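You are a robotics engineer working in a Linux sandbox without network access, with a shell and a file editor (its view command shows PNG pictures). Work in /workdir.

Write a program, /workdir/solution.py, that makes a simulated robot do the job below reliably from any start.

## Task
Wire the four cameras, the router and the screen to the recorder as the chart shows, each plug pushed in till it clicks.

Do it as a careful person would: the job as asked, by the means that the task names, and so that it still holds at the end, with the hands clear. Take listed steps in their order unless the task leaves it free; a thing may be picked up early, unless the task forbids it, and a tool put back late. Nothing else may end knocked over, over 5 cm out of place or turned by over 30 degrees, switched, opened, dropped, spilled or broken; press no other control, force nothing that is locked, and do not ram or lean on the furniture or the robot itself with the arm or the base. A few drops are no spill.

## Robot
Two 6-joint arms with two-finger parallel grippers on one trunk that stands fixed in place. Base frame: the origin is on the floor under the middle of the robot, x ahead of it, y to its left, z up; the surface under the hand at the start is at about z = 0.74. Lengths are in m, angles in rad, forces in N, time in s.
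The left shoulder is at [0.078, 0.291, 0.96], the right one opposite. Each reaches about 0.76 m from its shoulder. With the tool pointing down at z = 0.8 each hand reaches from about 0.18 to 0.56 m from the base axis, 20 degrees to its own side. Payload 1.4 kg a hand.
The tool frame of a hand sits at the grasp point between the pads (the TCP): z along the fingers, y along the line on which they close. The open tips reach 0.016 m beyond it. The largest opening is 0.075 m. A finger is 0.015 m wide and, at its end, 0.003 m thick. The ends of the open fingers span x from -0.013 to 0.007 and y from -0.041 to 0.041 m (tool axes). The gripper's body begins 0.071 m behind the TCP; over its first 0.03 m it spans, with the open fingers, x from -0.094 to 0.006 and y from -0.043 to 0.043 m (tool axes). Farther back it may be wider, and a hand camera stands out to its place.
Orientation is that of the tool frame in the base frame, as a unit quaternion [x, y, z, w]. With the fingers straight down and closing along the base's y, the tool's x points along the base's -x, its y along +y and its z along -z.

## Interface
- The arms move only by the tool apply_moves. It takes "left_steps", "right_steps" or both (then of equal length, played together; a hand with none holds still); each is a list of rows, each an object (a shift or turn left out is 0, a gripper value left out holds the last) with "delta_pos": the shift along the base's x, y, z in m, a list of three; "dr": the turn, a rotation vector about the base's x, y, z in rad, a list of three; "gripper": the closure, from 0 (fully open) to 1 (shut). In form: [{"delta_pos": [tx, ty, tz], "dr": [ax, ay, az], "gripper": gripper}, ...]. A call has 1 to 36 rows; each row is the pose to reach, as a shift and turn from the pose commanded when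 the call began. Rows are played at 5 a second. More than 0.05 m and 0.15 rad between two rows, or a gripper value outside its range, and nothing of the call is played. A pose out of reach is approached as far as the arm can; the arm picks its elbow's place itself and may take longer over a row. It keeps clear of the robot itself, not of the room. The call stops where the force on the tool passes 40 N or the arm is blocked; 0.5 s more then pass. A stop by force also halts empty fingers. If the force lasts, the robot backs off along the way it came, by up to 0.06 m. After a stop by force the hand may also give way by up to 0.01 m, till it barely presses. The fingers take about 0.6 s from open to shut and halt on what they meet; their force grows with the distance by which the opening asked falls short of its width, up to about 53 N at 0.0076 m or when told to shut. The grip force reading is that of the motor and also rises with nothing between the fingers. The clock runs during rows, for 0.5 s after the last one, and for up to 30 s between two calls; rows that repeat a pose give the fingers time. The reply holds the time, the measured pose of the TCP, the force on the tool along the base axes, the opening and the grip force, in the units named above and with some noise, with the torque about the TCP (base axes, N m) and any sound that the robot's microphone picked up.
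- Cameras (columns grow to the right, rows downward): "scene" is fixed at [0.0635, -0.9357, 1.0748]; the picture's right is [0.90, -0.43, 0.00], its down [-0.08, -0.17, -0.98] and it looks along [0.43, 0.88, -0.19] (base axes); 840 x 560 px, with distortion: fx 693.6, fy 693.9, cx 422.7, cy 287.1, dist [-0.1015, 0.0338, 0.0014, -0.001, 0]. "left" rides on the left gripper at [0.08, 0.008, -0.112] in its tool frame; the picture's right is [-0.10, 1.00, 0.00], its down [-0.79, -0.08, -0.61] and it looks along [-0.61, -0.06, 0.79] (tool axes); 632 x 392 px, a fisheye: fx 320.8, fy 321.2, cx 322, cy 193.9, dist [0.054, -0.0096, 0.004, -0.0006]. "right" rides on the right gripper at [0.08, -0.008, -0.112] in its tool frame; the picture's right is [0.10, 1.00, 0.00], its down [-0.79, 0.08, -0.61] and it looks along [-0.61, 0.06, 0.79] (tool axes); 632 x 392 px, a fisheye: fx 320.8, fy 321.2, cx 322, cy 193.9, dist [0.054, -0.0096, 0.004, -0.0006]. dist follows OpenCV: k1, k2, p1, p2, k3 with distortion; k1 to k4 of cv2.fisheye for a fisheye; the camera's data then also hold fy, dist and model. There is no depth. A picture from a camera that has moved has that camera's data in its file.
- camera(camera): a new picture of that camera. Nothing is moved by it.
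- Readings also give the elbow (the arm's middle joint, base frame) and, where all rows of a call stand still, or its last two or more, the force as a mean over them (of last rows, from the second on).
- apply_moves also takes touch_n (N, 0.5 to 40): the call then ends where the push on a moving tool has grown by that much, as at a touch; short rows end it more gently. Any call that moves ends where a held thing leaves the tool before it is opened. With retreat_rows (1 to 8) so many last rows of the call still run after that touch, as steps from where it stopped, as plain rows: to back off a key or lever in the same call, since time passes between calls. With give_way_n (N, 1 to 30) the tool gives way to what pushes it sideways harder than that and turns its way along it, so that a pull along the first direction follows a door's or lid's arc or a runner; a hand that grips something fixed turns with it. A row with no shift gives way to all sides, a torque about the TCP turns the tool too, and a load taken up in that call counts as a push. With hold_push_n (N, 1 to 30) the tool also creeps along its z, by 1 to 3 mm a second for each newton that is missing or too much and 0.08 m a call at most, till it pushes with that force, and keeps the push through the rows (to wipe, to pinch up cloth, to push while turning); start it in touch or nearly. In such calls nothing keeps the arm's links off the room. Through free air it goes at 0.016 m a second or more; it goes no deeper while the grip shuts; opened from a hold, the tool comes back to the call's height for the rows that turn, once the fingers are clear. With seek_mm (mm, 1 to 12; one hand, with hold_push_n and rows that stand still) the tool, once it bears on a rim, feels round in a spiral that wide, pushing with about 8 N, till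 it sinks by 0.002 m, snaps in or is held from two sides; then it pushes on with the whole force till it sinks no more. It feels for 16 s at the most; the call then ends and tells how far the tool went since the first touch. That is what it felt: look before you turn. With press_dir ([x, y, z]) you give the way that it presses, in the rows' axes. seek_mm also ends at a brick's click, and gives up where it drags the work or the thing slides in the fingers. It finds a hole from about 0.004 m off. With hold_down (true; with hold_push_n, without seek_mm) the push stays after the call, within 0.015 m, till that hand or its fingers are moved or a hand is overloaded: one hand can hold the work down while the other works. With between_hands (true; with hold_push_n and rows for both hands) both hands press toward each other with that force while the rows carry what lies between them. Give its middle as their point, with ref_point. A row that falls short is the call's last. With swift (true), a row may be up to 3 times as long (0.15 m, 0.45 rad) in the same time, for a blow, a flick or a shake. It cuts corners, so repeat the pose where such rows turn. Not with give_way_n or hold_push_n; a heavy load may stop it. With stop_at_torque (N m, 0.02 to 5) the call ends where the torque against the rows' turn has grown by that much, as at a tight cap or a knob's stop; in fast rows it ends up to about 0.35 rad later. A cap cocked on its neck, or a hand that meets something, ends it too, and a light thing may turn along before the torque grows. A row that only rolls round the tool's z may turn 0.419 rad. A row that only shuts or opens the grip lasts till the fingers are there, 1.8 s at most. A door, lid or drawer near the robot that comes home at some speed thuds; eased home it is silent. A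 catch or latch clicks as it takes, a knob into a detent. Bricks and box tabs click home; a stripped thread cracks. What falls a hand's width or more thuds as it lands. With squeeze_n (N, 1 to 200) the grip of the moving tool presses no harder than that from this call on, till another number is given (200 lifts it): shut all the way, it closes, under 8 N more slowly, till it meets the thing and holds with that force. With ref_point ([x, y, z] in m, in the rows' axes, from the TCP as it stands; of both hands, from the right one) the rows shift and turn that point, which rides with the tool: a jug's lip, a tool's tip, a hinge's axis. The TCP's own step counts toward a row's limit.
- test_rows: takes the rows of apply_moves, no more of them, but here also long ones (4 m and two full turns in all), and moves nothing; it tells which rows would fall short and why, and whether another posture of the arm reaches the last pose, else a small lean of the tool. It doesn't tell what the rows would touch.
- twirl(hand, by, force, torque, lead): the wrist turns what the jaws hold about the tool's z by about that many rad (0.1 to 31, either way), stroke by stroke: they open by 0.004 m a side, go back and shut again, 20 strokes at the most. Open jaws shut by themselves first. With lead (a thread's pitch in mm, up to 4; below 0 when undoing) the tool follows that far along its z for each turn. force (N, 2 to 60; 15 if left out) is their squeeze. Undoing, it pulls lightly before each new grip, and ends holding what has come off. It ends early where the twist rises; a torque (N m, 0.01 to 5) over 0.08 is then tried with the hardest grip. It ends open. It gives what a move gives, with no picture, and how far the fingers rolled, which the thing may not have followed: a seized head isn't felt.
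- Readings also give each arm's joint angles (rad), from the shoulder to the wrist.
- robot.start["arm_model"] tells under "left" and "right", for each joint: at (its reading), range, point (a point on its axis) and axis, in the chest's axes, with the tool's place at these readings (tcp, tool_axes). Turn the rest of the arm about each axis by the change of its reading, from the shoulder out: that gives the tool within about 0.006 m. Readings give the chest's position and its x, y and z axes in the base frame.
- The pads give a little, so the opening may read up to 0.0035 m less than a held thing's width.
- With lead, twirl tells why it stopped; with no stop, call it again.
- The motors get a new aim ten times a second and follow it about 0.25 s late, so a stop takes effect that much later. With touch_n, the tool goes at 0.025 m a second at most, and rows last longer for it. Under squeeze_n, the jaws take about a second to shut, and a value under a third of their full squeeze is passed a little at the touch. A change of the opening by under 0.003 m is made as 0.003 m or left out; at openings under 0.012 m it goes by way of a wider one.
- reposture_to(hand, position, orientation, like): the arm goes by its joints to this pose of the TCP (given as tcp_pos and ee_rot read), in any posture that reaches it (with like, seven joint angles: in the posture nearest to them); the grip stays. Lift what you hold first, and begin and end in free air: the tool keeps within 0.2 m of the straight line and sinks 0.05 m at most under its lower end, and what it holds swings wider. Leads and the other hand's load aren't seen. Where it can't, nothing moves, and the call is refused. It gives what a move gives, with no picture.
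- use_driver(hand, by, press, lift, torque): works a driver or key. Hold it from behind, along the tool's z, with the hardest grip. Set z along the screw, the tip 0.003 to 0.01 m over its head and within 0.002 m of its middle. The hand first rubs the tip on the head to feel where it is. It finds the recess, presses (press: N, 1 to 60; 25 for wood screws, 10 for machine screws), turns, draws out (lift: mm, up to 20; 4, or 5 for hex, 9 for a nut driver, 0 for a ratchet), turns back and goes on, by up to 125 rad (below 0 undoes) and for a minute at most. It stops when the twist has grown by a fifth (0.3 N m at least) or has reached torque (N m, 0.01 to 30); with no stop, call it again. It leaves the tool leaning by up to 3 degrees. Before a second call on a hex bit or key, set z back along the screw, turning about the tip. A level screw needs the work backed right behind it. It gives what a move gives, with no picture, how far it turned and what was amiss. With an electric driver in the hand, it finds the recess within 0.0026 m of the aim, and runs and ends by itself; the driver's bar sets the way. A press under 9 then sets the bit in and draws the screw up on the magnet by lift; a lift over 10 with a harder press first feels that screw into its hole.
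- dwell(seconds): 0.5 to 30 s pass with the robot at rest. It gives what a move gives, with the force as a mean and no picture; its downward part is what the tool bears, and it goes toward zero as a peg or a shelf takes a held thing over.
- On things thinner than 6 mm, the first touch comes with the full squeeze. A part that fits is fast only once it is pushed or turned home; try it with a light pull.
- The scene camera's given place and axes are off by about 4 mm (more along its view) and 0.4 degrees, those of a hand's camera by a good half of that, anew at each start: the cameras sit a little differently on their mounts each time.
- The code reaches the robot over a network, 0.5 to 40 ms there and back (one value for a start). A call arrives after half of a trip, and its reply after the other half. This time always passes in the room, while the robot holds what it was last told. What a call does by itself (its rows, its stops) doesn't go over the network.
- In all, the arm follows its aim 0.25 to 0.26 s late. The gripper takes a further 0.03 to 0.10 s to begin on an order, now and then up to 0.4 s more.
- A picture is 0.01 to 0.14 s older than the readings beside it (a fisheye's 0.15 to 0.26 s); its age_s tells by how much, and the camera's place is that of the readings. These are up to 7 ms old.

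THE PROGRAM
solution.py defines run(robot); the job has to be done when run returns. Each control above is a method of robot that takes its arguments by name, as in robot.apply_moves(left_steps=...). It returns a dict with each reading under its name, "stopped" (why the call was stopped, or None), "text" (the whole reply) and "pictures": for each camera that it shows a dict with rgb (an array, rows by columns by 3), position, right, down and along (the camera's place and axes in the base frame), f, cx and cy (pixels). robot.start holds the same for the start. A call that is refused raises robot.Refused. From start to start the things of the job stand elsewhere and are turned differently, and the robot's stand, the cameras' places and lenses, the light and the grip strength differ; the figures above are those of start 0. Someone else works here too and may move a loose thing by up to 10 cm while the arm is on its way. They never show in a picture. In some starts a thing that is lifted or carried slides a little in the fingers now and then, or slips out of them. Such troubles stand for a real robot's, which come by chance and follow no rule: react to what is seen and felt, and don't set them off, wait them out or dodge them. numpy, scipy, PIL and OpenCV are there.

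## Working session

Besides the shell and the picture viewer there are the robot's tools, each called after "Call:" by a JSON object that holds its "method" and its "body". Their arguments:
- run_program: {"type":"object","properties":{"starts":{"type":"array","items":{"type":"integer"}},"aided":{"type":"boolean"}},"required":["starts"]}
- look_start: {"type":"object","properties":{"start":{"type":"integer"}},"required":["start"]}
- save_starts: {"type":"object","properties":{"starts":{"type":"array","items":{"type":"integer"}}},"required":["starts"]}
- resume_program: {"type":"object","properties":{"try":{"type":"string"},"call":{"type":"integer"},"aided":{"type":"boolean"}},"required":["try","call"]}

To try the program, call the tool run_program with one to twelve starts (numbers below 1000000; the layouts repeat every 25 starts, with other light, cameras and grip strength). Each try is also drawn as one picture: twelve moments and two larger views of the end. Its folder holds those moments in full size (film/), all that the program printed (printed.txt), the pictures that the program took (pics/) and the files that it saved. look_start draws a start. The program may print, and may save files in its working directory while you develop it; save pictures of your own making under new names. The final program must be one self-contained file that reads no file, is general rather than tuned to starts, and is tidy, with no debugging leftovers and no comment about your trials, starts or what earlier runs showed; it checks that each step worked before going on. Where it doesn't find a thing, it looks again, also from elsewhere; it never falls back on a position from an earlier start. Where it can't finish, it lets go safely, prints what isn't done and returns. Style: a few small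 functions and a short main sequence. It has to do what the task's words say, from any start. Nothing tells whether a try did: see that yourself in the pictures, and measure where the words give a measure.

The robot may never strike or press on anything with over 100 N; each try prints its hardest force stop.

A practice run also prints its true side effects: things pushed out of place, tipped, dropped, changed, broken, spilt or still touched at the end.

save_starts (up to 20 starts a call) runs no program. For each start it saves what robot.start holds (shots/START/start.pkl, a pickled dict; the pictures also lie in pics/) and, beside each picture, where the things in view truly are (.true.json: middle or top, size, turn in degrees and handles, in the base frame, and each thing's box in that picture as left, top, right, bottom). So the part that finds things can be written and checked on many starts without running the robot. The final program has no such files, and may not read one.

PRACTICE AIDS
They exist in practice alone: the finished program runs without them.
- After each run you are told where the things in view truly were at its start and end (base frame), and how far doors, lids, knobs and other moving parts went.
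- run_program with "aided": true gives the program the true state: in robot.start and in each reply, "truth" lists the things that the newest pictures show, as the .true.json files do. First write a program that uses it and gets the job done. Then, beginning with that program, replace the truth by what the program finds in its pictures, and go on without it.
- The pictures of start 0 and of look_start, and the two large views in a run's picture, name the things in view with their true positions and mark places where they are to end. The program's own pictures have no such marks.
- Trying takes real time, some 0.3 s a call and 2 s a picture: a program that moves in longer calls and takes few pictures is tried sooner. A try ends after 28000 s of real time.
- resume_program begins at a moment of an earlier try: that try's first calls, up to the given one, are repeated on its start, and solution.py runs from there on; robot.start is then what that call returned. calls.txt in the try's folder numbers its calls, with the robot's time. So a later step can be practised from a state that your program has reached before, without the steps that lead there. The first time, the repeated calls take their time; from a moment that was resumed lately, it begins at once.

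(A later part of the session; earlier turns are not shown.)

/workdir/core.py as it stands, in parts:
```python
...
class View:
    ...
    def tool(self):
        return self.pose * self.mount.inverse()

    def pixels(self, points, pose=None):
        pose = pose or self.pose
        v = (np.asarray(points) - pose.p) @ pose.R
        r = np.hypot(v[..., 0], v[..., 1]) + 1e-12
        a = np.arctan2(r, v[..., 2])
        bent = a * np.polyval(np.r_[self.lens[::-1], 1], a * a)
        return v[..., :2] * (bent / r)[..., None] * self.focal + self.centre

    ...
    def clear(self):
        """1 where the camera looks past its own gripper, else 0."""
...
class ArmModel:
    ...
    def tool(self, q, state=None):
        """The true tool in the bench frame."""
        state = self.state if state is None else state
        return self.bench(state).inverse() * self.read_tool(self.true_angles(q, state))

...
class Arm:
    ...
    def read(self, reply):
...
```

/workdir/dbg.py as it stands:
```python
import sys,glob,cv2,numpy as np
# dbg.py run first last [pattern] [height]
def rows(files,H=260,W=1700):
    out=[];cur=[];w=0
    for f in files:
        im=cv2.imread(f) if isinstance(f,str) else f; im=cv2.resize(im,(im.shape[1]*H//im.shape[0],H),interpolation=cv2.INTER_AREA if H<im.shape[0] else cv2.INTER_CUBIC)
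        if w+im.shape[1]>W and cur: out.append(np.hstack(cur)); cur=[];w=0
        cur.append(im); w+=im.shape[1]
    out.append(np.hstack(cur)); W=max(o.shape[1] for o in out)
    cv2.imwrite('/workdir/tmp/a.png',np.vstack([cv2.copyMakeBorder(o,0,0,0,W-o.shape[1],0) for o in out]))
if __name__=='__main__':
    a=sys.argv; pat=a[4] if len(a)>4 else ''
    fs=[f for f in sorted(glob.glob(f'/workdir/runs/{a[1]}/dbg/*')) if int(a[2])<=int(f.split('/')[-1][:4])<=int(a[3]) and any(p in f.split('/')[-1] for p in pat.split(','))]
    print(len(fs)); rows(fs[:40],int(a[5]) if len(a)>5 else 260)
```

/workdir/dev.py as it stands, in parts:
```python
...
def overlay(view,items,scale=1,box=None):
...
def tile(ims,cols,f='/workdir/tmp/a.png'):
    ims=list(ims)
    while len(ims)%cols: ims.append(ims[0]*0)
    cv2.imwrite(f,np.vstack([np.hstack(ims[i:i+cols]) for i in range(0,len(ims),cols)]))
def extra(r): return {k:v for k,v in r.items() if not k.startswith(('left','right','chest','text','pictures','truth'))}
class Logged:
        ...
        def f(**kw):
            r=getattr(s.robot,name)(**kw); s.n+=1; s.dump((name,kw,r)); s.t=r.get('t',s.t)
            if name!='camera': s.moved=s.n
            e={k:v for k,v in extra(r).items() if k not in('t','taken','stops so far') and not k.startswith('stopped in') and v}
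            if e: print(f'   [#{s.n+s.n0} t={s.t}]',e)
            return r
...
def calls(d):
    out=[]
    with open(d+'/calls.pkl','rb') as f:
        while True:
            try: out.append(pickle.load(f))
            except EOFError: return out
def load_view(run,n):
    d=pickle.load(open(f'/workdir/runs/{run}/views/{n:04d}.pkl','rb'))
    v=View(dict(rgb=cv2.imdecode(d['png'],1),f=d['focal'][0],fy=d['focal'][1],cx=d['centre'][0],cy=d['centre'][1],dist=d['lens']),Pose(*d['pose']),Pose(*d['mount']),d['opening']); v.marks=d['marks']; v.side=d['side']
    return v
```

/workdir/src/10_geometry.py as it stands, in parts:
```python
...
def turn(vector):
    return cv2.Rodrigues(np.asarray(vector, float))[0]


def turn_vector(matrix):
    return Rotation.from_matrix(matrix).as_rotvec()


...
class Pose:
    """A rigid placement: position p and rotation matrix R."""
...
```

View /workdir/tmp/a.png

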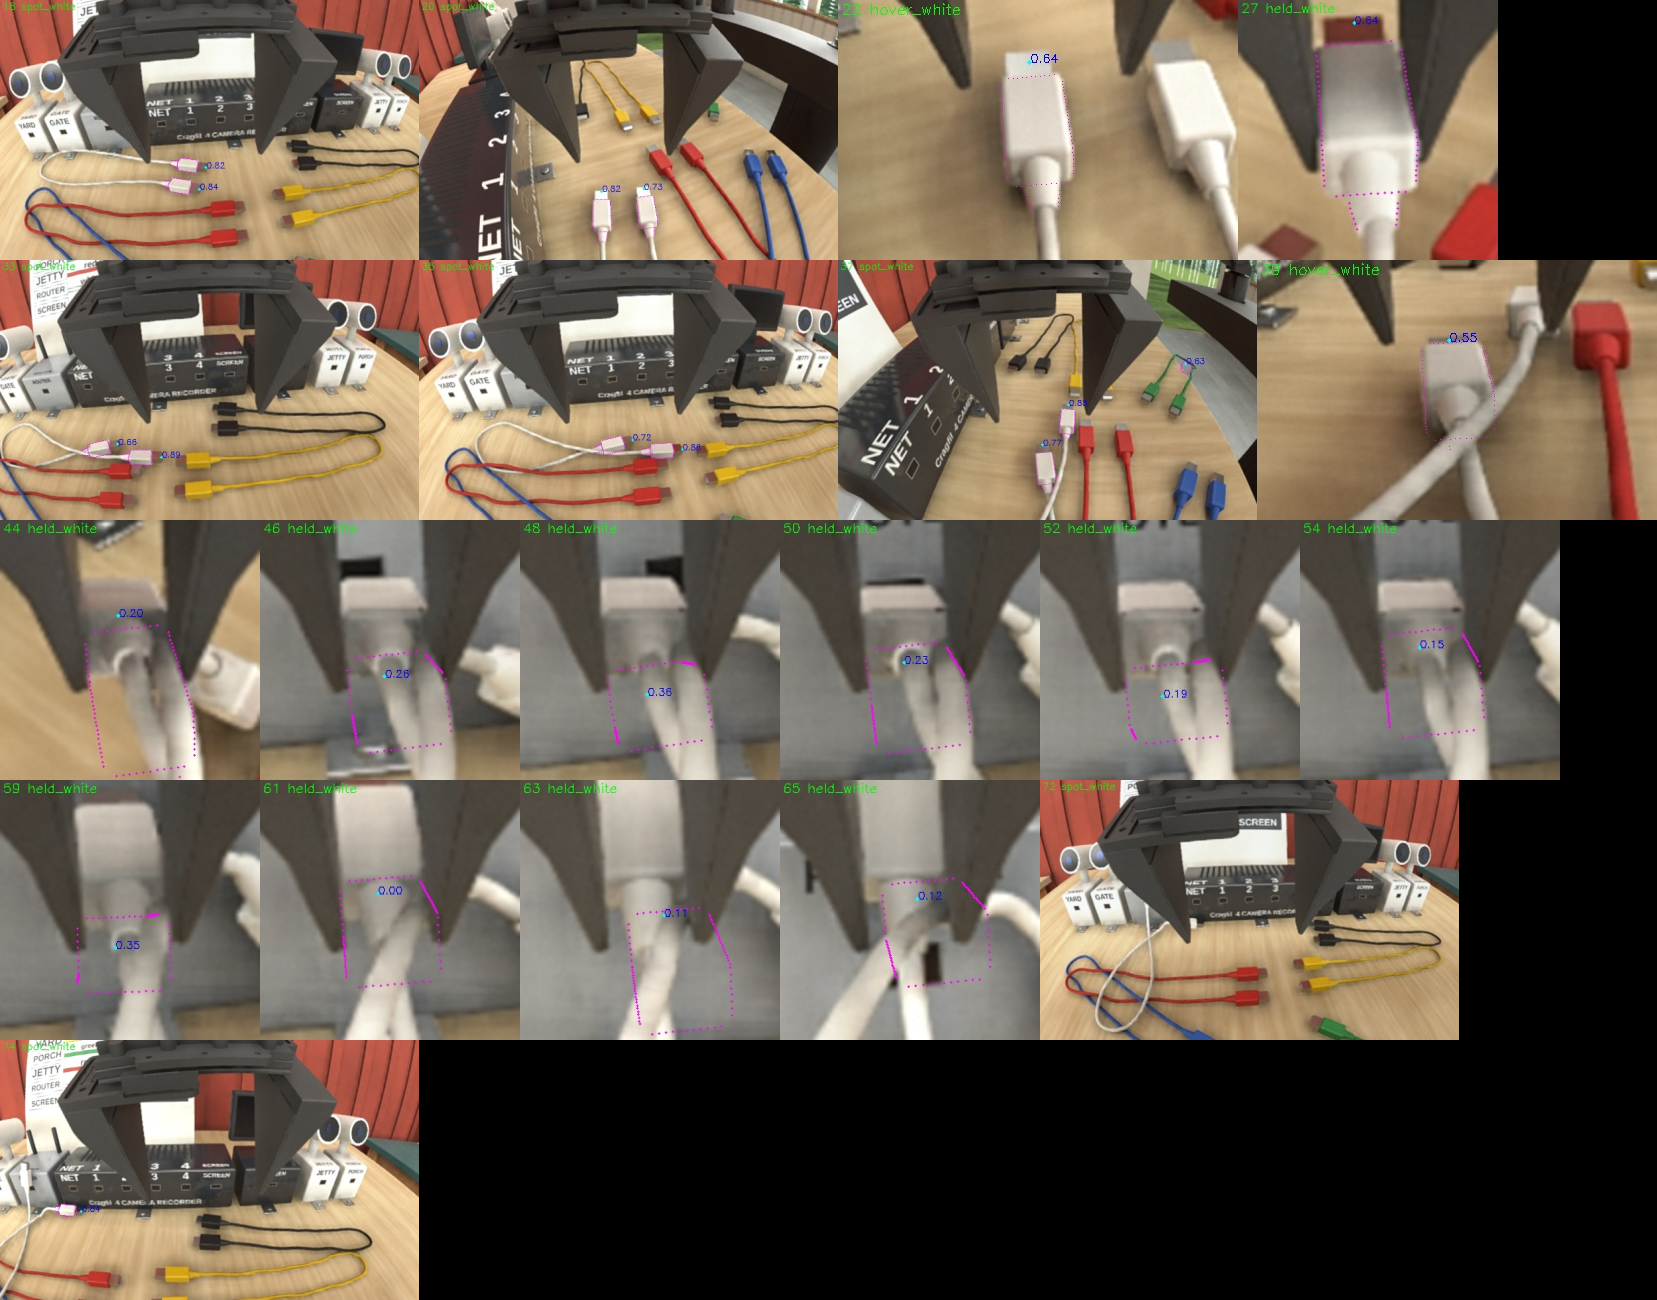

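```bash
cd /workdir && awk '/===== 4 /,/===== 5 /' runs/012_start9/out.txt | head -18 | cut -c1-170;  grep -h "shut" runs/012_start*/out.txt | awk '{printf "%s/%s ", $(NF-8+0*NF), $0}' | grep -oE "shut [0-9.]+ [0-9.]+" | awk '{printf "%s/%s ",$2*1000,$3}'; python3 dbg.py 012_start9 619 760 hover,held
```

```text
[ 619  925.1] ===== 4 ('yellow', '2') {} resume at 619
[ 621  927.7] spot yellow marks 17 ['[-28.4 -69.4   7. ] 70 q0.91', '[-179.3  -42.8    6.4] 82 q0.69']
[ 623  929.6] spot yellow marks 9 ['[-179.3  -42.7    6.3] 79 q0.68']
[ 625  931.4] spot yellow marks 15 ['[-28.  -69.2   5.8] 70 q0.91', '[-179.9  -43.     6.8] 80 q0.68']
[ 627  933.3] spot yellow marks 18 ['[-27.9 -69.6   7.1] 70 q0.91', '[-179.3  -42.9    6.4] 81 q0.69']
[ 627  933.3] grasp right grip [-16.2   0.    8.8] tilt 0.75 rev False lean 0 open 0.024 leeway 1.00 room 0.006
[ 629  938.6] spot yellow marks 7 ['[-30.4 -67.5   5.5] 66 q0.92', '[-180.   -43.9    7.4] 81 q0.75']
[ 629  938.6] grasp right grip [-10.2   0.    8.8] tilt 0.75 rev False lean -0.2 open 0.034 leeway 1.18 room 0.013
[ 631  943.2] refined [-31.4 -68.5   7.8] ypr[65.3  8.3 -3.1] 0.79 marks 8
[ 633  947.3] shut 0.0 43.2 grip [-1.9 -0.  27.2] ypr[0. 0. 0.]
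yellow lead to 2: the fingers did not close on the plug alone
[ 637  953.7] spot yellow marks 15 ['[-29.1 -69.3   6.8] 69 q0.90', '[-179.6  -42.9    6.3] 80 q0.68']
[ 639  955.6] spot yellow marks 14 ['[-28.8 -68.1   6.4] 67 q0.90', '[-179.8  -43.1    6.7] 80 q0.76']
[ 639  955.6] grasp right grip [-16.2   0.    8.8] tilt 0.75 rev False lean -0.2 open 0.034 leeway 1.12 room 0.013
[ 641  960.4] spot yellow marks 7 ['[-30.3 -67.2   5.3] 67 q0.93', '[-179.9  -44.     6.9] 81 q0.72']
[ 641  960.4] grasp right grip [-10.2   0.    8.8] tilt 0.75 rev False lean -0.2 open 0.034 leeway 1.16 room 0.012
[ 643  964.9] refined [-31.5 -68.7   8.2] ypr[65.4  9.5 -1.7] 0.78 marks 7
[ 645  968.9] shut 0.0 42.9 grip [-7.  -0.  23.6] ypr[ 0.  0. -0.]
15/53.4 15/52.9 18.9/52.9 18.9/53.0 15/53.0 14.7/53.0 15/52.6 15/53.2 15/52.9 15/52.7 15.3/52.7 0/41.1 0/40.8 0/41.0 0/40.5 0/40.7 0/41.0 0/40.8 0/41.1 15.4/52.8 15/52.7 10.6/52.8 0/41.1 0/40.5 0/40.9 0/40.8 0/41.2 0/40.7 0/40.7 0/41.0 0/41.0 0/40.7 0/40.6 0/40.5 0/40.8 0/40.3 19.1/53.2 18.9/53.0 15.2/53.1 15.2/52.5 14.7/53.0 14.7/53.1 0/37.0 0/40.6 15.2/53.5 15.2/53.0 0/41.1 0/39.7 15.4/52.5 0/41.4 0/40.7 0/40.8 15.3/55.6 15.1/55.5 12.2/55.6 0/43.2 15.1/55.5 15.1/55.7 15.1/56.1 0/43.2 14.8/56.0 19/55.7 19.2/55.9 19/56.5 19/55.7 0/43.0 0/43.3 0/43.0 0/43.6 0/42.9 0/43.2 0/42.9 0/38.0 0/43.2 0/42.6 0/43.2 1.8/56.1 14.3/56.0 0/42.8 0/42.9 0/43.1 0/43.1 0/43.2 0/42.4 0/43.1 0/42.7 0/43.3 0/42.9 0/43.1 0/43.1 0/43.4 0/42.3 0/42.7 0/43.1 0/42.7 0/42.7 0/43.7 14.8/55.8 15.1/56.0 14.8/56.2 15.1/55.8 11
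```

View /workdir/tmp/a.png

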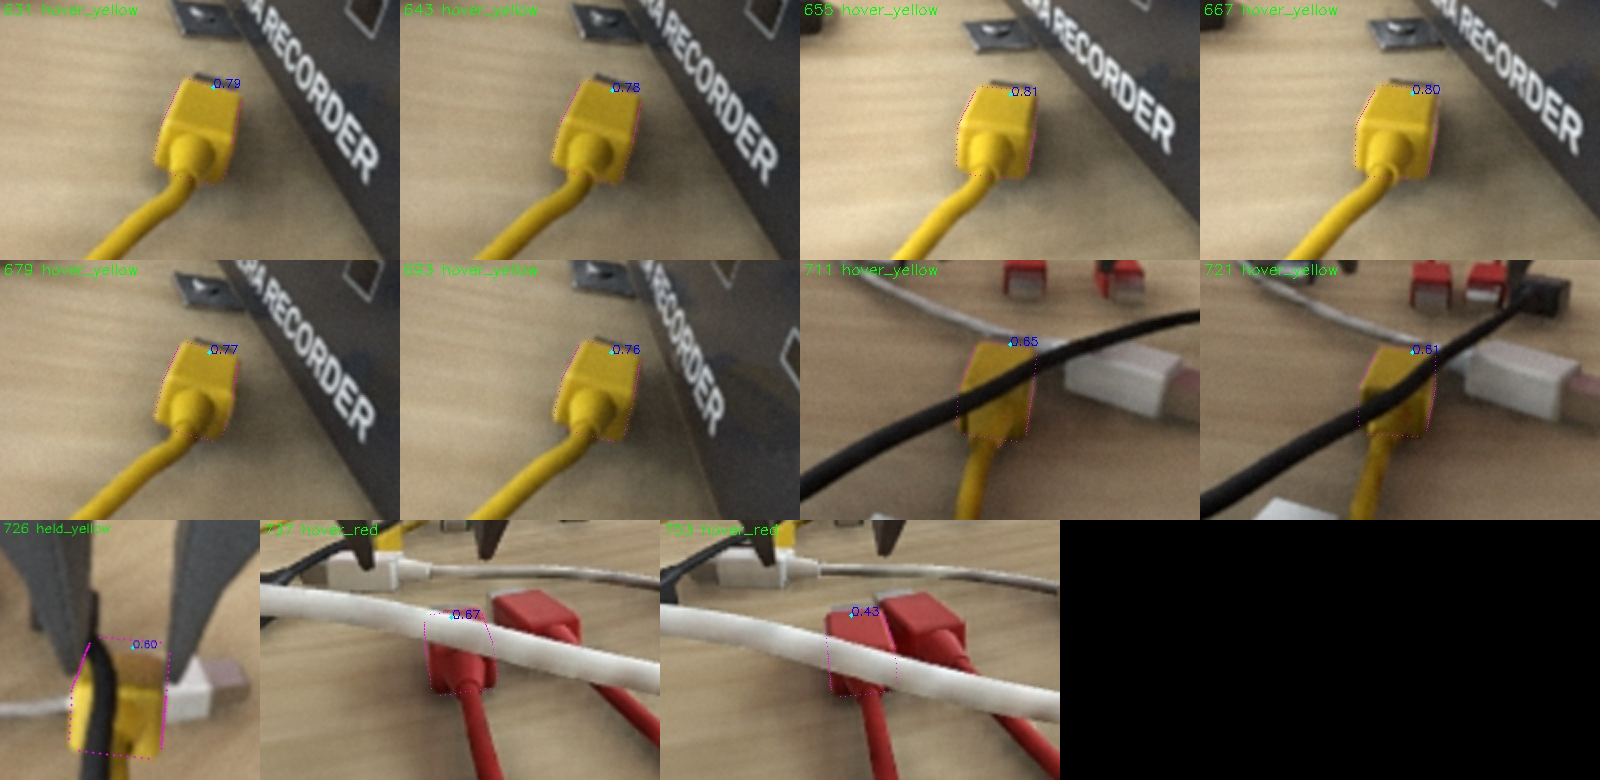

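```bash
cd /workdir && cat > rd.py <<'E'
from dev import *
run=sys.argv[1]; cs=calls('runs/'+run)
for i in map(int,sys.argv[2:]):
    n,kw,r=cs[i]
    if n!='apply_moves': print(i,n); continue
    s='left' if 'left_steps' in kw else 'right'; row=kw[s+'_steps'][-1]
    print(i,s,len(kw[s+'_steps']),'d',np.array(row['delta_pos'])*1000,'tcp',np.array(r[s+'_tcp_pos'])*1000,'F',r[s+'_ft_force'],r[s+'_wrist_torque'],'q',r[s+'_joint angles'],'w',r[s+'_width'],{k:v for k,v in extra(r).items() if v and k not in('t','stops so far')})
E
python3 rd.py 012_start9 630 632 633 642 644 645 736 738 739 752 754 755;  grep -E "^\[ (73[1-9]|75[0-5])" runs/012_start9/out.txt | cut -c1-160; grep -B2 "shut 0.0 " runs/012_start4/out.txt | cut -c1-130 | head -40
```

```text
630 right 10 d [ 52.3   5.  -51.4] tcp [ 516. -105.  798.] F [0.6, 0.5, 2.8] [-0.05, 0.06, -0.07] q [0.332, 0.679, 0.0, 1.778, 0.084, 1.183, -0.717] w 0.0341 {}
632 right 10 d [  7.9  -5.8 -21.5] tcp [ 519.5 -111.9  772.8] F [-1.1, 0.6, 1.6] [-0.05, 0.07, -0.03] q [0.326, 0.747, 0.0, 1.759, 0.063, 1.211, -0.731] w 0.0341 {}
633 right 3 d [0. 0. 0.] tcp [ 520.9 -111.3  773.4] F [0.9, -0.3, 1.8] [0.01, 0.04, -0.02] q [0.326, 0.747, 0.0, 1.759, 0.056, 1.211, -0.731] w 0.0 {}
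642 right 10 d [ 51.8   4.9 -51.3] tcp [ 514.7 -105.7  796.6] F [0.9, 1.3, 1.8] [-0.06, 0.04, -0.05] q [0.325, 0.677, 0.0, 1.789, 0.075, 1.161, -0.733] w 0.0341 {}
644 right 10 d [  6.9  -5.7 -22. ] tcp [ 518.3 -114.3  771.8] F [-2.3, -1.1, 1.1] [-0.01, 0.06, -0.03] q [0.328, 0.75, 0.0, 1.742, 0.098, 1.229, -0.73] w 0.0341 {}
645 right 3 d [0. 0. 0.] tcp [ 517.7 -113.9  770.6] F [-3.3, -0.5, 1.0] [-0.03, 0.06, -0.06] q [0.328, 0.754, 0.0, 1.742, 0.098, 1.229, -0.73] w 0.0 {}
736 left 9 d [ -1.3  17.6 -55.8] tcp [423.   37.7 782.1] F [1.0, 0.5, 1.7] [0.01, 0.02, -0.03] q [0.438, 0.789, 0.0, 1.616, 0.581, 0.812, -1.304] w 0.0239 {}
738 left 8 d [  2.4  -0.5 -23.1] tcp [423.4  36.8 764.5] F [-3.1, 1.8, 3.6] [0.05, 0.01, 0.0] q [0.447, 0.834, 0.0, 1.606, 0.557, 0.833, -1.318] w 0.0239 {}
739 left 3 d [0. 0. 0.] tcp [425.1  35.8 764.6] F [-1.4, 0.1, 3.0] [-0.03, 0.09, -0.02] q [0.447, 0.833, 0.0, 1.607, 0.546, 0.831, -1.316] w 0.0 {}
752 left 8 d [  2.5  19.4 -55.4] tcp [418.4  37.2 783.8] F [0.1, 0.3, 2.1] [0.02, 0.02, 0.02] q [0.449, 0.773, 0.0, 1.632, 0.579, 0.829, -1.29] w 0.0234 {}
754 left 8 d [  1.7  -1.4 -23.8] tcp [419.9  35.9 764.1] F [-1.3, 1.7, 3.6] [0.07, 0.01, -0.06] q [0.45, 0.817, 0.0, 1.642, 0.515, 0.829, -1.295] w 0.0237 {}
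755 left 3 d [0. 0. 0.] tcp [420.2  35.4 764.3] F [-0.8, 0.3, 2.5] [0.04, 0.1, 0.0] q [0.45, 0.817, 0.0, 1.644, 0.511, 0.826, -1.295] w 0.0 {}
[ 732 1123.9] spot red marks 17 ['[-164.1   57.4    5.6] -92 q0.78', '[-139.2   62.8    4.6] -98 q0.75']
[ 732 1123.9] grasp left grip [-16.2   0.    8.8] tilt 0.75 rev False lean 0 open 0.024 leeway 0.89 room 0.044
[ 735 1133.1] spot red marks 11 ['[-141.3   61.3    5.8] -104 q0.92', '[-165.4   56.2    5.2] -94 q0.92']
[ 735 1133.1] grasp left grip [-16.2   0.    8.8] tilt 0.75 rev False lean 0 open 0.024 leeway 0.73 room 0.035
[ 737 1137.2] refined [-141.6   61.4    5.9] ypr[-105.1    1.1   -3.7] 0.67 marks 7
[ 739 1140.8] shut 0.0 42.8 grip [-17.8  -0.   25.2] ypr[-0.  0.  0.]
[ 751 1159.6] spot red marks 11 ['[-165.    56.5    5.5] -92 q0.75', '[-146.    61.1    5.2] -104 q0.71']
[ 751 1159.6] grasp left grip [-16.2   0.    8.8] tilt 0.75 rev False lean 0 open 0.024 leeway 0.75 room 0.041
[ 753 1163.5] refined [-146.    61.6    6.1] ypr[-104.4    0.3   -0.9] 0.43 marks 7
[ 755 1167.2] shut 0.0 42.9 grip [-16.2  -0.   25.6] ypr[-0.  0. -0.]
[ 159  234.9] grasp left grip [-10.2   0.    8.8] tilt 0.75 rev False lean 0 open 0.028 leeway 1.04 room 0.101
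[ 161  238.3] refined [-143.1   11.4    4.1] ypr[-70.5 -13.9  -1.6] 0.68 marks 11
[ 163  241.8] shut 0.0 41.1 grip [ 5.1  0.  29.1] ypr[ 0.  0. -0.]
--
[ 173  256.2] grasp left grip [-16.2   0.    8.8] tilt 0.75 rev False lean 0.2 open 0.028 leeway 0.95 room 0.127
[ 175  260.0] refined [-143.1   13.     7.2] ypr[-71.    2.1   2. ] 0.71 marks 11
[ 177  263.9] shut 0.0 40.5 grip [-3.1  0.  24.9] ypr[ 0.  0. -0.]
--
[ 187  277.7] grasp left grip [-10.2   0.    8.8] tilt 0.75 rev False lean 0 open 0.028 leeway 1.07 room 0.084
[ 189  281.4] refined [-125.9   17.4    5.2] ypr[-63.8  -7.6   0.5] 0.76 marks 11
[ 191  285.2] shut 0.0 40.9 grip [ 8.9  0.  22.1] ypr[0. 0. 0.]
--
[ 201  299.8] grasp left grip [-10.2   0.    8.8] tilt 0.75 rev False lean 0 open 0.024 leeway 1.06 room 0.086
[ 203  303.4] refined [-128.4   20.2    4.9] ypr[-64.8  -9.6  -0.4] 0.70 marks 11
[ 205  307.2] shut 0.0 40.8 grip [ 6.4  0.  23.3] ypr[0. 0. 0.]
--
[ 215  322.4] grasp left grip [ 2.7  0.  10.2] tilt 0.55 rev False lean -0.2 open 0.034 leeway 1.15 room 0.049
[ 217  325.5] refined [-128.5   20.8    6. ] ypr[-64.3  -3.5  -0.3] 0.69 marks 7
[ 219  329.1] shut 0.0 41.2 grip [14.9  0.  18.9] ypr[-0.  11.5  0. ]
--
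[ 229  343.2] grasp left grip [-10.2   0.    8.8] tilt 0.75 rev False lean 0 open 0.034 leeway 1.01 room 0.101
[ 231  347.0] refined [-143.6   16.5    4.1] ypr[-68.2 -13.   -0.1] 0.67 marks 11
[ 233  350.4] shut 0.0 40.7 grip [ 4.6  0.  27.4] ypr[-0.  0.  0.]
--
[ 243  365.2] grasp left grip [-10.2   0.    8.8] tilt 0.75 rev False lean 0 open 0.034 leeway 1.06 room 0.100
[ 245  368.9] refined [-144.1   17.7    6.9] ypr[-68.2   0.2  -0.4] 0.77 marks 9
[ 247  372.5] shut 0.0 40.7 grip [ 6.2  0.  23.8] ypr[-0.  0.  0.]
--
[ 257  386.9] grasp left grip [-16.2   0.    8.8] tilt 0.75 rev False lean 0 open 0.034 leeway 1.05 room 0.095
[ 259  390.6] refined [-136.5   15.1    4.5] ypr[-68.3 -10.4  -3.1] 0.70 marks 11
[ 261  394.2] shut 0.0 41.0 grip [ 0.9  0.  24.8] ypr[0. 0. 0.]
--
[ 271  409.5] grasp left grip [-10.2   0.    8.8] tilt 0.75 rev False lean 0 open 0.028 leeway 1.06 room 0.093
[ 273  413.4] refined [-136.5   15.5    5.3] ypr[-68.1  -5.4  -1.1] 0.78 marks 12
[ 275  417.2] shut 0.0 41.0 grip [ 8.6  0.  23.4] ypr[-0.  0. -0.]
--
[ 285  431.5] grasp left grip [-16.2   0.    8.8] tilt 0.75 rev False lean 0.2 open 0.028 leeway 0.97 room 0.121
[ 287  435.2] refined [-138.6   19.5    5.6] ypr[-68.7  -6.    1.4] 0.77 marks 13
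[ 289  439.0] shut 0.0 40.7 grip [-0.6  0.  25.3] ypr[-0.  0. -0.]
--
```

```bash
cd /workdir && cat > t8.py <<'E'
from dev import *
cs=calls('runs/'+sys.argv[1]); st=cs[0][2]
def meas(r,s): return Pose(r[s+'_tcp_pos'],Rotation.from_quat(r[s+'_ee_rot']).as_matrix())
for s in('left','right'):
    cmd=meas(st,s); seg=[]
    def flush(i,why):
        if len(seg)>3: print(s,i,len(seg),'median cmd-meas',np.median(seg,0)*1000,why)
        else: print(s,i,len(seg),why)
        seg.clear()
    for i,(n,kw,r) in enumerate(cs):
        if s+'_steps' not in kw: continue
        row=kw[s+'_steps'][-1]; cmd=Pose(cmd.p+row['delta_pos'],turn(row['dr'])@cmd.R); M=meas(r,s)
        if r['stopped']: cmd=M; flush(i,r['stopped'][28:]+str([l for l in r['text'].split('\n') if not l.startswith(('left','right','chest','t:','stop'))]))
        elif M.p[2]>.81: seg.append(np.r_[cmd.p-M.p,turn_vector(cmd.R@M.R.T)])
    flush(i,'end')
E
python3 t8.py 012_start9 | cut -c1-220
```

```text
left 246 34 median cmd-meas [ 1.4 -0.8  0.8 -4.4 -0.3  1. ] : the arm was blocked; the commanded pose is now the measured one[]
left 258 0 : the arm was blocked; the commanded pose is now the measured one[]
left 270 0 : the arm was blocked; the commanded pose is now the measured one[]
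left 282 0 : the arm was blocked; the commanded pose is now the measured one[]
left 294 0 : the arm was blocked; the commanded pose is now the measured one[]
left 296 0 : the force on the tool passed its limit at 53 N (the readings are from after the stop); the commanded pose is now the measured one[]
left 352 6 median cmd-meas [ 0.6 -1.2 -0.3 -5.7 -4.3 -3.5] : the arm was blocked; the commanded pose is now the measured one[]
left 1104 107 median cmd-meas [ -6.2  -1.6   0.3  -3.1  35.6 -29.8] : the force on the tool passed its limit at 40 N (the readings are from after the stop); the commanded pose is now the measured one[]
left 1185 3 end
right 501 23 median cmd-meas [ 3.1 -0.6  1.3  4.   4.6  6.1] ): the arm was blocked; the commanded pose is now the measured one[]
right 520 0 ): the arm was blocked; the commanded pose is now the measured one[]
right 534 0 ): the arm was blocked; the commanded pose is now the measured one[]
right 547 0 ): the arm was blocked; the commanded pose is now the measured one[]
right 560 0 ): the arm was blocked; the commanded pose is now the measured one[]
right 1185 91 median cmd-meas [-5.2  0.9 -2.2 -2.6 28.3  7.2] end
```

```bash
cd /workdir && awk '/===== 6 /,/===== 8 /' runs/012_start0/out.txt | grep -vE "spot|grasp" | sed 's/stopped in row/row/; s/the force on the tool passed its limit//' | cut -c1-140 | head -64; echo; awk '/===== 9 /,/END/' runs/012_start9/out.txt | grep -E -A1 "enter|heard|stopped" | grep -v "^--" | cut -c1-130
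```

```text
[ 326  498.3] ===== 6 ('red', '4') {} resume at 326
[ 332  509.1] refined [-133.6   38.1    6.2] ypr[-88.    0.4  -2.9] 0.91 marks 10
[ 334  512.6] shut 0.015 52.6 grip [-9.6  0.  15.6] ypr[ 0.  0. -0.]
[ 337  516.7] measure True 0.90 marks 6 w 0.015 grip [-10.4  -0.3  14.1] ypr[-0.1 -0.7 -0.7] nose [-92.8  17.9  65.2]
[ 339  519.6] measure True 0.82 marks 12 w 0.015 grip [-9.5 -0.5 13.8] ypr[ 0.6  0.1 -1.1] nose [-23.5 -66.9  51.6]
[ 341  522.5] measure True 0.86 marks 13 w 0.015 grip [-9.2 -0.5 13.1] ypr[ 0.3 -0.4 -1.1] nose [  0.1 -74.2  54.9]
[ 343  525.5] measure True 0.86 marks 13 w 0.015 grip [-9.1 -0.5 13. ] ypr[ 0.4 -0.3 -0.9] nose [  0.1 -72.7  50.3]
[ 345  528.4] measure True 0.80 marks 13 w 0.015 grip [-9.6 -0.4 13.1] ypr[ 0.4 -0.5 -1.5] nose [  2.4 -69.1  45.1]
[ 347  531.4] enter True (0, 0) [7.1 0.1 0.1] [-4.0, -2.4, -0.2]
   [#349 t=533.8] {'heard': 'snap'}
[ 349  533.8]    strain [ -47.   21.  -67. -143.   52.    4.] [-12.2, 0.8, 1.7] tcp [-20.6 -64.   58.6]
[ 350  535.5] press True [17.5  5.3  1.9]
[ 354  538.5] PLUGGED 4
[ 354  538.5] ===== 7 ('red', 'JETTY') {} resume at 353
[ 360  548.2] refined [-183.9   29.2    6.6] ypr[-79.5   0.1  -0.6] 0.85 marks 7
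[ 362  551.5] shut 0.015 53.2 grip [-11.6   0.   12. ] ypr[-0.  0.  0.]
[ 365  555.5] measure True 0.79 marks 7 w 0.015 grip [-15.5  -0.3  10.5] ypr[ 0.2 -0.8 -0.4] nose [-128.6    5.3   61. ]
[ 369  563.0] laid [-136.1  -46.7   68.8] ypr[-44.8  -6.2  -0.7]
[ 376  577.3] refined [-152.2  -37.7    6.1] ypr[-56.3  -3.7  -0.4] 0.83 marks 6
[ 378  580.9] shut 0.015 52.9 grip [-0.9  0.  14. ] ypr[ 0.  0. -0.]
[ 381  585.0] measure True 0.89 marks 9 w 0.015 grip [-5.5 -0.5 12.3] ypr[ 0.4 -7.8  0.3] nose [-130.3  -37.5   59.4]
[ 383  588.4] measure True 0.62 marks 5 w 0.015 grip [-7.6 -0.7 12.8] ypr[  0.6 -15.1   0.2] nose [ -18.8 -308.6   42.8]
[ 385  591.4] measure True 0.69 marks 4 w 0.015 grip [-6.1 -0.8 12.3] ypr[ 0.7 -7.4  0.8] nose [   3.1 -314.8   50.1]
[ 387  594.3] measure True 0.69 marks 4 w 0.015 grip [-6.4 -0.9 12.2] ypr[ 0.8 -6.   1.1] nose [   4.  -310.1   51.9]
[ 389  597.2] measure True 0.59 marks 5 w 0.015 grip [-8.  -0.8 12.8] ypr[  0.7 -14.7   0.5] nose [  -0.5 -310.2   43.1]
[ 391  600.3] measure True 0.70 marks 5 w 0.015 grip [-9.3 -1.  13.1] ypr[  0.5 -14.1   1.3] nose [  -0.3 -311.1   44.6]
[ 393  602.9] enter True (0, 0) [ 6.7  0.5 -2.2] [-5.5, 0.6, 1.0]
[ 395  605.3]    strain [   9.  -24.  -47. -122.  -28.  -15.] [-16.1, 2.2, 2.2] tcp [ -28.  -310.    54.1]
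[ 396  606.4]    strain [   8.  -31.  -62. -173.  -31.  -15.] [-20.8, 1.1, 4.1] tcp [ -28.4 -309.6   53.4]
[ 397  607.5]    strain [  10.  -37.  -74. -229.  -31.  -13.] [-21.8, 2.1, 4.5] tcp [ -28.4 -309.3   53.3]
[ 398  608.7]    strain [  12.  -44.  -88. -280.  -34.  -13.] [-25.4, 2.3, 6.2] tcp [ -28.7 -309.3   52.8]
[ 399  609.8]    strain [  14.  -51. -102. -331.  -35.  -13.] [-30.1, 3.3, 6.5] tcp [ -29.1 -309.1   52.1]
[ 400  610.9]    strain [  15.  -58. -115. -385.  -37.  -13.] [-32.3, 1.9, 8.9] tcp [ -29.3 -309.2   51.7]
   [#401 t=611.8] {'stopped': 'row 2 (right hand):  at 40 N (the readings are from after the stop); the commanded pose is now the measured o
[ 401  611.8] press False [ 9.7  1.4 -3.2]
[ 404  616.3] measure True 0.71 marks 5 w 0.015 grip [-6.1 -0.9 12. ] ypr[ 1.1 -9.7  1.4] nose [  -9.2 -303.1   49.8]
[ 406  619.2] measure True 0.75 marks 5 w 0.015 grip [-6.7 -0.8 12.3] ypr[  0.  -10.    0.8] nose [  -7.1 -305.9   43.7]
[ 408  622.0] measure True 0.70 marks 5 w 0.015 grip [-7.6 -1.  12.5] ypr[  0.4 -10.4   1.3] nose [  -4.5 -309.6   45.9]
[ 410  624.7] enter True (0, 0.0015) [ 7.2  0.3 -1.3] [-5.6, -0.3, 2.6]
[ 411  625.9]    strain [   4.    0.  -50. -109.  -27.    0.] [-13.6, 0.1, 6.5] tcp [ -23.5 -308.    55.8]
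[ 412  627.0]    strain [   7.   -6.  -64. -164.  -25.    0.] [-16.9, 0.0, 4.9] tcp [ -23.7 -308.1   55.7]
[ 413  628.2]    strain [   9.  -13.  -78. -217.  -28.    0.] [-19.9, 1.0, 3.5] tcp [ -23.7 -308.2   55.5]
[ 414  629.4]    strain [  11.  -21.  -88. -279.  -30.    0.] [-22.1, -1.0, 6.7] tcp [ -23.6 -308.2   54.8]
[ 415  630.5]    strain [  12.  -27. -103. -335.  -34.    0.] [-28.7, 1.6, 6.5] tcp [ -23.9 -308.2   54.5]
[ 416  631.7]    strain [  15.  -34. -116. -390.  -35.   -2.] [-27.8, 1.5, 6.8] tcp [ -24.  -308.    54.1]
[ 417  632.8]    strain [  16.  -41. -131. -446.  -38.    0.] [-33.2, 0.6, 7.4] tcp [ -24.3 -308.    53.7]
   [#418 t=633.7] {'stopped': 'row 2 (right hand):  at 40 N (the readings are from after the stop); the commanded pose is now the measured o
[ 418  633.7] press False [13.3  2.1 -0.5]
[ 421  638.4] measure True 0.68 marks 5 w 0.015 grip [-6.8 -0.4 12.3] ypr[  0.3 -15.   -0.7] nose [  -5.7 -308.8   41.4]
[ 423  641.2] measure True 0.70 marks 5 w 0.015 grip [-5.8 -0.4 12. ] ypr[  0.3 -11.5  -0.4] nose [  -2.8 -309.7   46.4]
[ 425  644.1] measure True 0.68 marks 5 w 0.015 grip [-5.6 -0.5 11.9] ypr[ 0.4 -9.5 -0.3] nose [  -4.8 -309.2   46.4]
[ 427  647.0] measure True 0.71 marks 5 w 0.015 grip [-5.4 -0.2 12.1] ypr[  0.7 -15.7  -1.4] nose [  -5.2 -309.3   42.2]
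[ 429  649.6] enter True (0, -0.0015) [ 4.4 -0.2 -3.4] [-8.8, 0.6, 2.1]
[ 430  651.1]    strain [   5.   -4.  -31. -115.   12.  -14.] [-10.1, -0.7, 7.3] tcp [ -23.8 -309.8   54.5]
[ 431  652.2]    strain [   6.  -12.  -46. -168.    7.  -16.] [-18.0, -0.2, 9.1] tcp [ -24.  -309.6   54. ]
[ 432  653.3]    strain [   8.  -18.  -61. -226.    7.  -16.] [-20.0, 1.2, 8.2] tcp [ -24.5 -309.4   53.7]
[ 433  654.5]    strain [   9.  -24.  -75. -281.    1.  -16.] [-23.8, -0.1, 8.7] tcp [ -24.6 -309.1   53.5]
[ 434  655.6]    strain [  12.  -31.  -90. -337.    1.  -16.] [-24.0, -0.6, 7.7] tcp [ -24.8 -308.8   53.1]
[ 435  656.7]    strain [  14.  -39. -105. -391.   -1.  -18.] [-31.7, 0.5, 12.6] tcp [ -25.2 -308.6   52.3]
   [#436 t=658.2] {'stopped': 'row 3 (right hand):  at 40 N (the readings are from after the stop); the commanded pose is now the measured o
[ 436  658.2] press False [ 9.5  1.1 -2. ]
[ 439  662.7] measure True 0.84 marks 5 w 0.015 grip [-6.2 -0.6 11.8] ypr[  0.5 -11.7  -0. ] nose [  -3.4 -309.6   45.8]
[ 441  665.4] enter True (0.0015, 0) [ 5.5  0.2 -0.5] [-11.6, 0.4, 5.6]
[ 443  667.8]    strain [   7.  -26.  -57. -129.  -27.    5.] [-11.3, -0.7, 1.0] tcp [ -23.9 -307.7   55.7]

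[1062 1696.2] enter True (0, 0) [ 5.2  0.3 -0.6] [-9.6, 0.6, 3.1]
[1064 1698.6]    strain [ -12.  -15.  -71. -165.  -15.  -19.] [-15.9, 1.5, 1.6] tcp [-28.3 290.6  58.8]
   [#1068 t=1703.3] {'heard': 'snap'}
[1068 1703.3]    strain [ -19.  -56. -112. -403.    0.  -19.] [-26.9, 1.2, 1.6] tcp [-23.6 291.4  55.8]
[1096 1743.9] enter True (0, 0) [ 5.6 -0.   0.6] [-8.2, 3.3, 0.3]
[1098 1746.3]    strain [ -41.   -7.  -44. -147.   19.  -14.] [-15.1, 2.8, 2.4] tcp [-28.2  69.4  60.1]
   [#1104 t=1753.3] {'stopped': 'stopped in row 3 (left hand): the force on the tool passed its limit at 40 N (the readings are fr
[1104 1753.3] press False [13.   2.8  0.8]
[1109 1760.7] enter True (0, 0.0015) [ 9.8 -0.1 -0.3] [0.4, 0.6, -4.9]
[1110 1762.1]    strain [ -19.   -4.  -20. -108.   38.   -0.] [-6.1, -1.4, 3.8] tcp [-26.6  70.2  59.7]
   [#1114 t=1766.7] {'heard': 'snap'}
[1114 1766.7]    strain [ -54.  -38.  -55. -300.  117.   -5.] [-23.3, 5.5, 2.1] tcp [-23.   68.7  56. ]
[1143 1812.3] enter True (0, 0) [ 5.1  0.3 -0.8] [-7.5, 1.0, 2.2]
[1144 1813.5]    strain [   7.    8.  -70. -122.  -18.  -21.] [-14.2, 1.4, 3.1] tcp [ -24.7 -384.7   60.7]
   [#1148 t=1818.0] {'heard': 'snap'}
[1148 1818.0]    strain [  18.  -29. -113. -358.  -65.  -20.] [-23.4, 2.6, 0.3] tcp [ -20.4 -383.3   57.9]
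[1176 1860.5] enter True (0, 0) [ 5.1  0.2 -0.6] [-8.1, -2.7, 1.3]
[1177 1861.8]    strain [ -33.    2.  -43. -125.   -5.   -4.] [-16.7, -4.5, 3.0] tcp [-27.3 -23.5  52.7]
   [#1179 t=1864.0] {'heard': 'snap'}
[1179 1864.0]    strain [ -42.  -15.  -62. -215.   40.   -1.] [-18.4, -3.3, 5.4] tcp [-23.3 -24.3  51.3]
```

```bash
cd /workdir && cat > t9.py <<'E'
from dev import *
import glob,dbg
ims=[]
for run,ns in(('012_start0',[198,200,208,251,253,257,381,383,391]),('012_start9',None),('012_start4',None)):
    if ns is None:
        L=open(f'runs/{run}/out.txt').read().split('\n'); ns=[]
        for i,l in enumerate(L):
            if ' shut ' in l and 'measure' in L[i+1] and 'measure' in L[i+2]:
                n=[int(x[1:5]) for x in L[i+1:i+4] if 'measure' in x]
                if glob.glob(f'runs/{run}/dbg/{n[0]:04d}_held_[wb][hl][ia]*'): ns+=[n[0],n[-1]]
        ns=ns[:4]+ns[-8:] if '9' in run else ns[:2]+ns[-4:]
    for n in ns:
        v=load_view(run,n); v.rgb=(255*(v.rgb/255.)**(.5 if np.median(v.rgb[150:200,300:360])<80 else 1)).astype(np.uint8)
        im=overlay(v,[],3,(v.tool([0,0,.012]),(80,90))); cv2.putText(im,f'{run[-1]} {n}',(3,14),0,.5,(0,255,0),1); ims.append(im)
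dbg.rows(ims,270)
E
python3 t9.py
```

```text
(no output)
```

View /workdir/tmp/a.png

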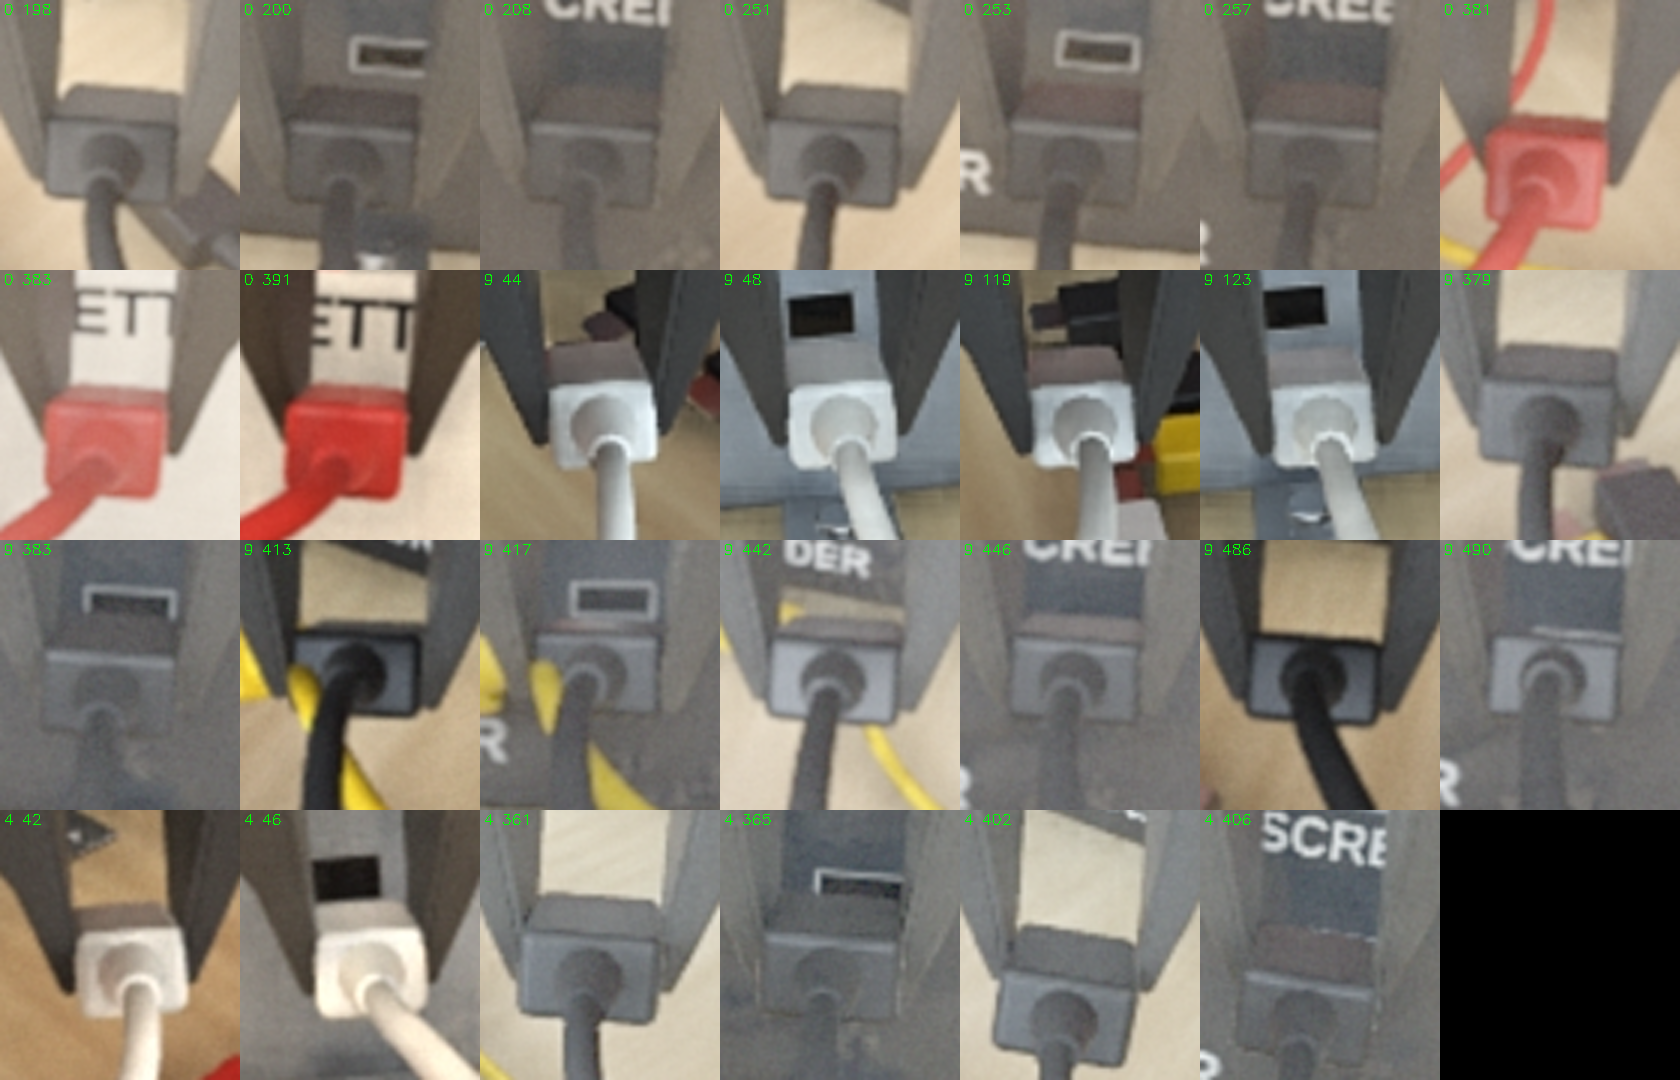

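```bash
cd /workdir && cat > t10.py <<'E'
from dev import *
import glob,dbg
def box(im,f,lo,hi,c):
    C=np.array(list(product(*zip(lo,hi))))
    for i,j in combinations(range(8),2):
        if bin(i^j).count('1')==1:
            cv2.polylines(im,[f(np.linspace(C[i],C[j],8)).round().astype(np.int32)],False,c,1)
B=[((.015,y-.024,.11),(.09,y+.024,.16)) for y in(.365,.29,-.309,-.384)]+[((.05,.175,.075),(.06,.229,.165)),((.035,-.2077-.06,.11),(.047,-.2077+.06,.18)),((0,-.14,0),(.12,.14,.074))]
ims=[]
for run,n in (('012_start0',6),('012_start0',8),('012_start0',13),('012_start0',15)):
    v=load_view(run,n); im=cv2.resize(v.rgb[:,:,::-1],None,fx=2,fy=2,interpolation=cv2.INTER_CUBIC)
    for lo,hi in B:
        if (np.array(lo)-v.pose.p)@v.pose.R[:,2]>0: box(im,lambda x:(v.pixels(x)+.5)*2,lo,hi,(0,255,0))
    ims.append(im[::-1,::-1][:420].copy()); print(v.marks,v.pose.p*1000)
tile(ims,1)
E
ls runs/012_start0/views | head -5; python3 t10.py
```

```text
0006.pkl
0008.pkl
0013.pkl
0015.pkl
0018.pkl
15 [-224.5  194.7  168.6]
11 [-258.1  166.1  166.7]
15 [-225.5 -199.2  168.1]
9 [-255.  -167.3  166.4]
```

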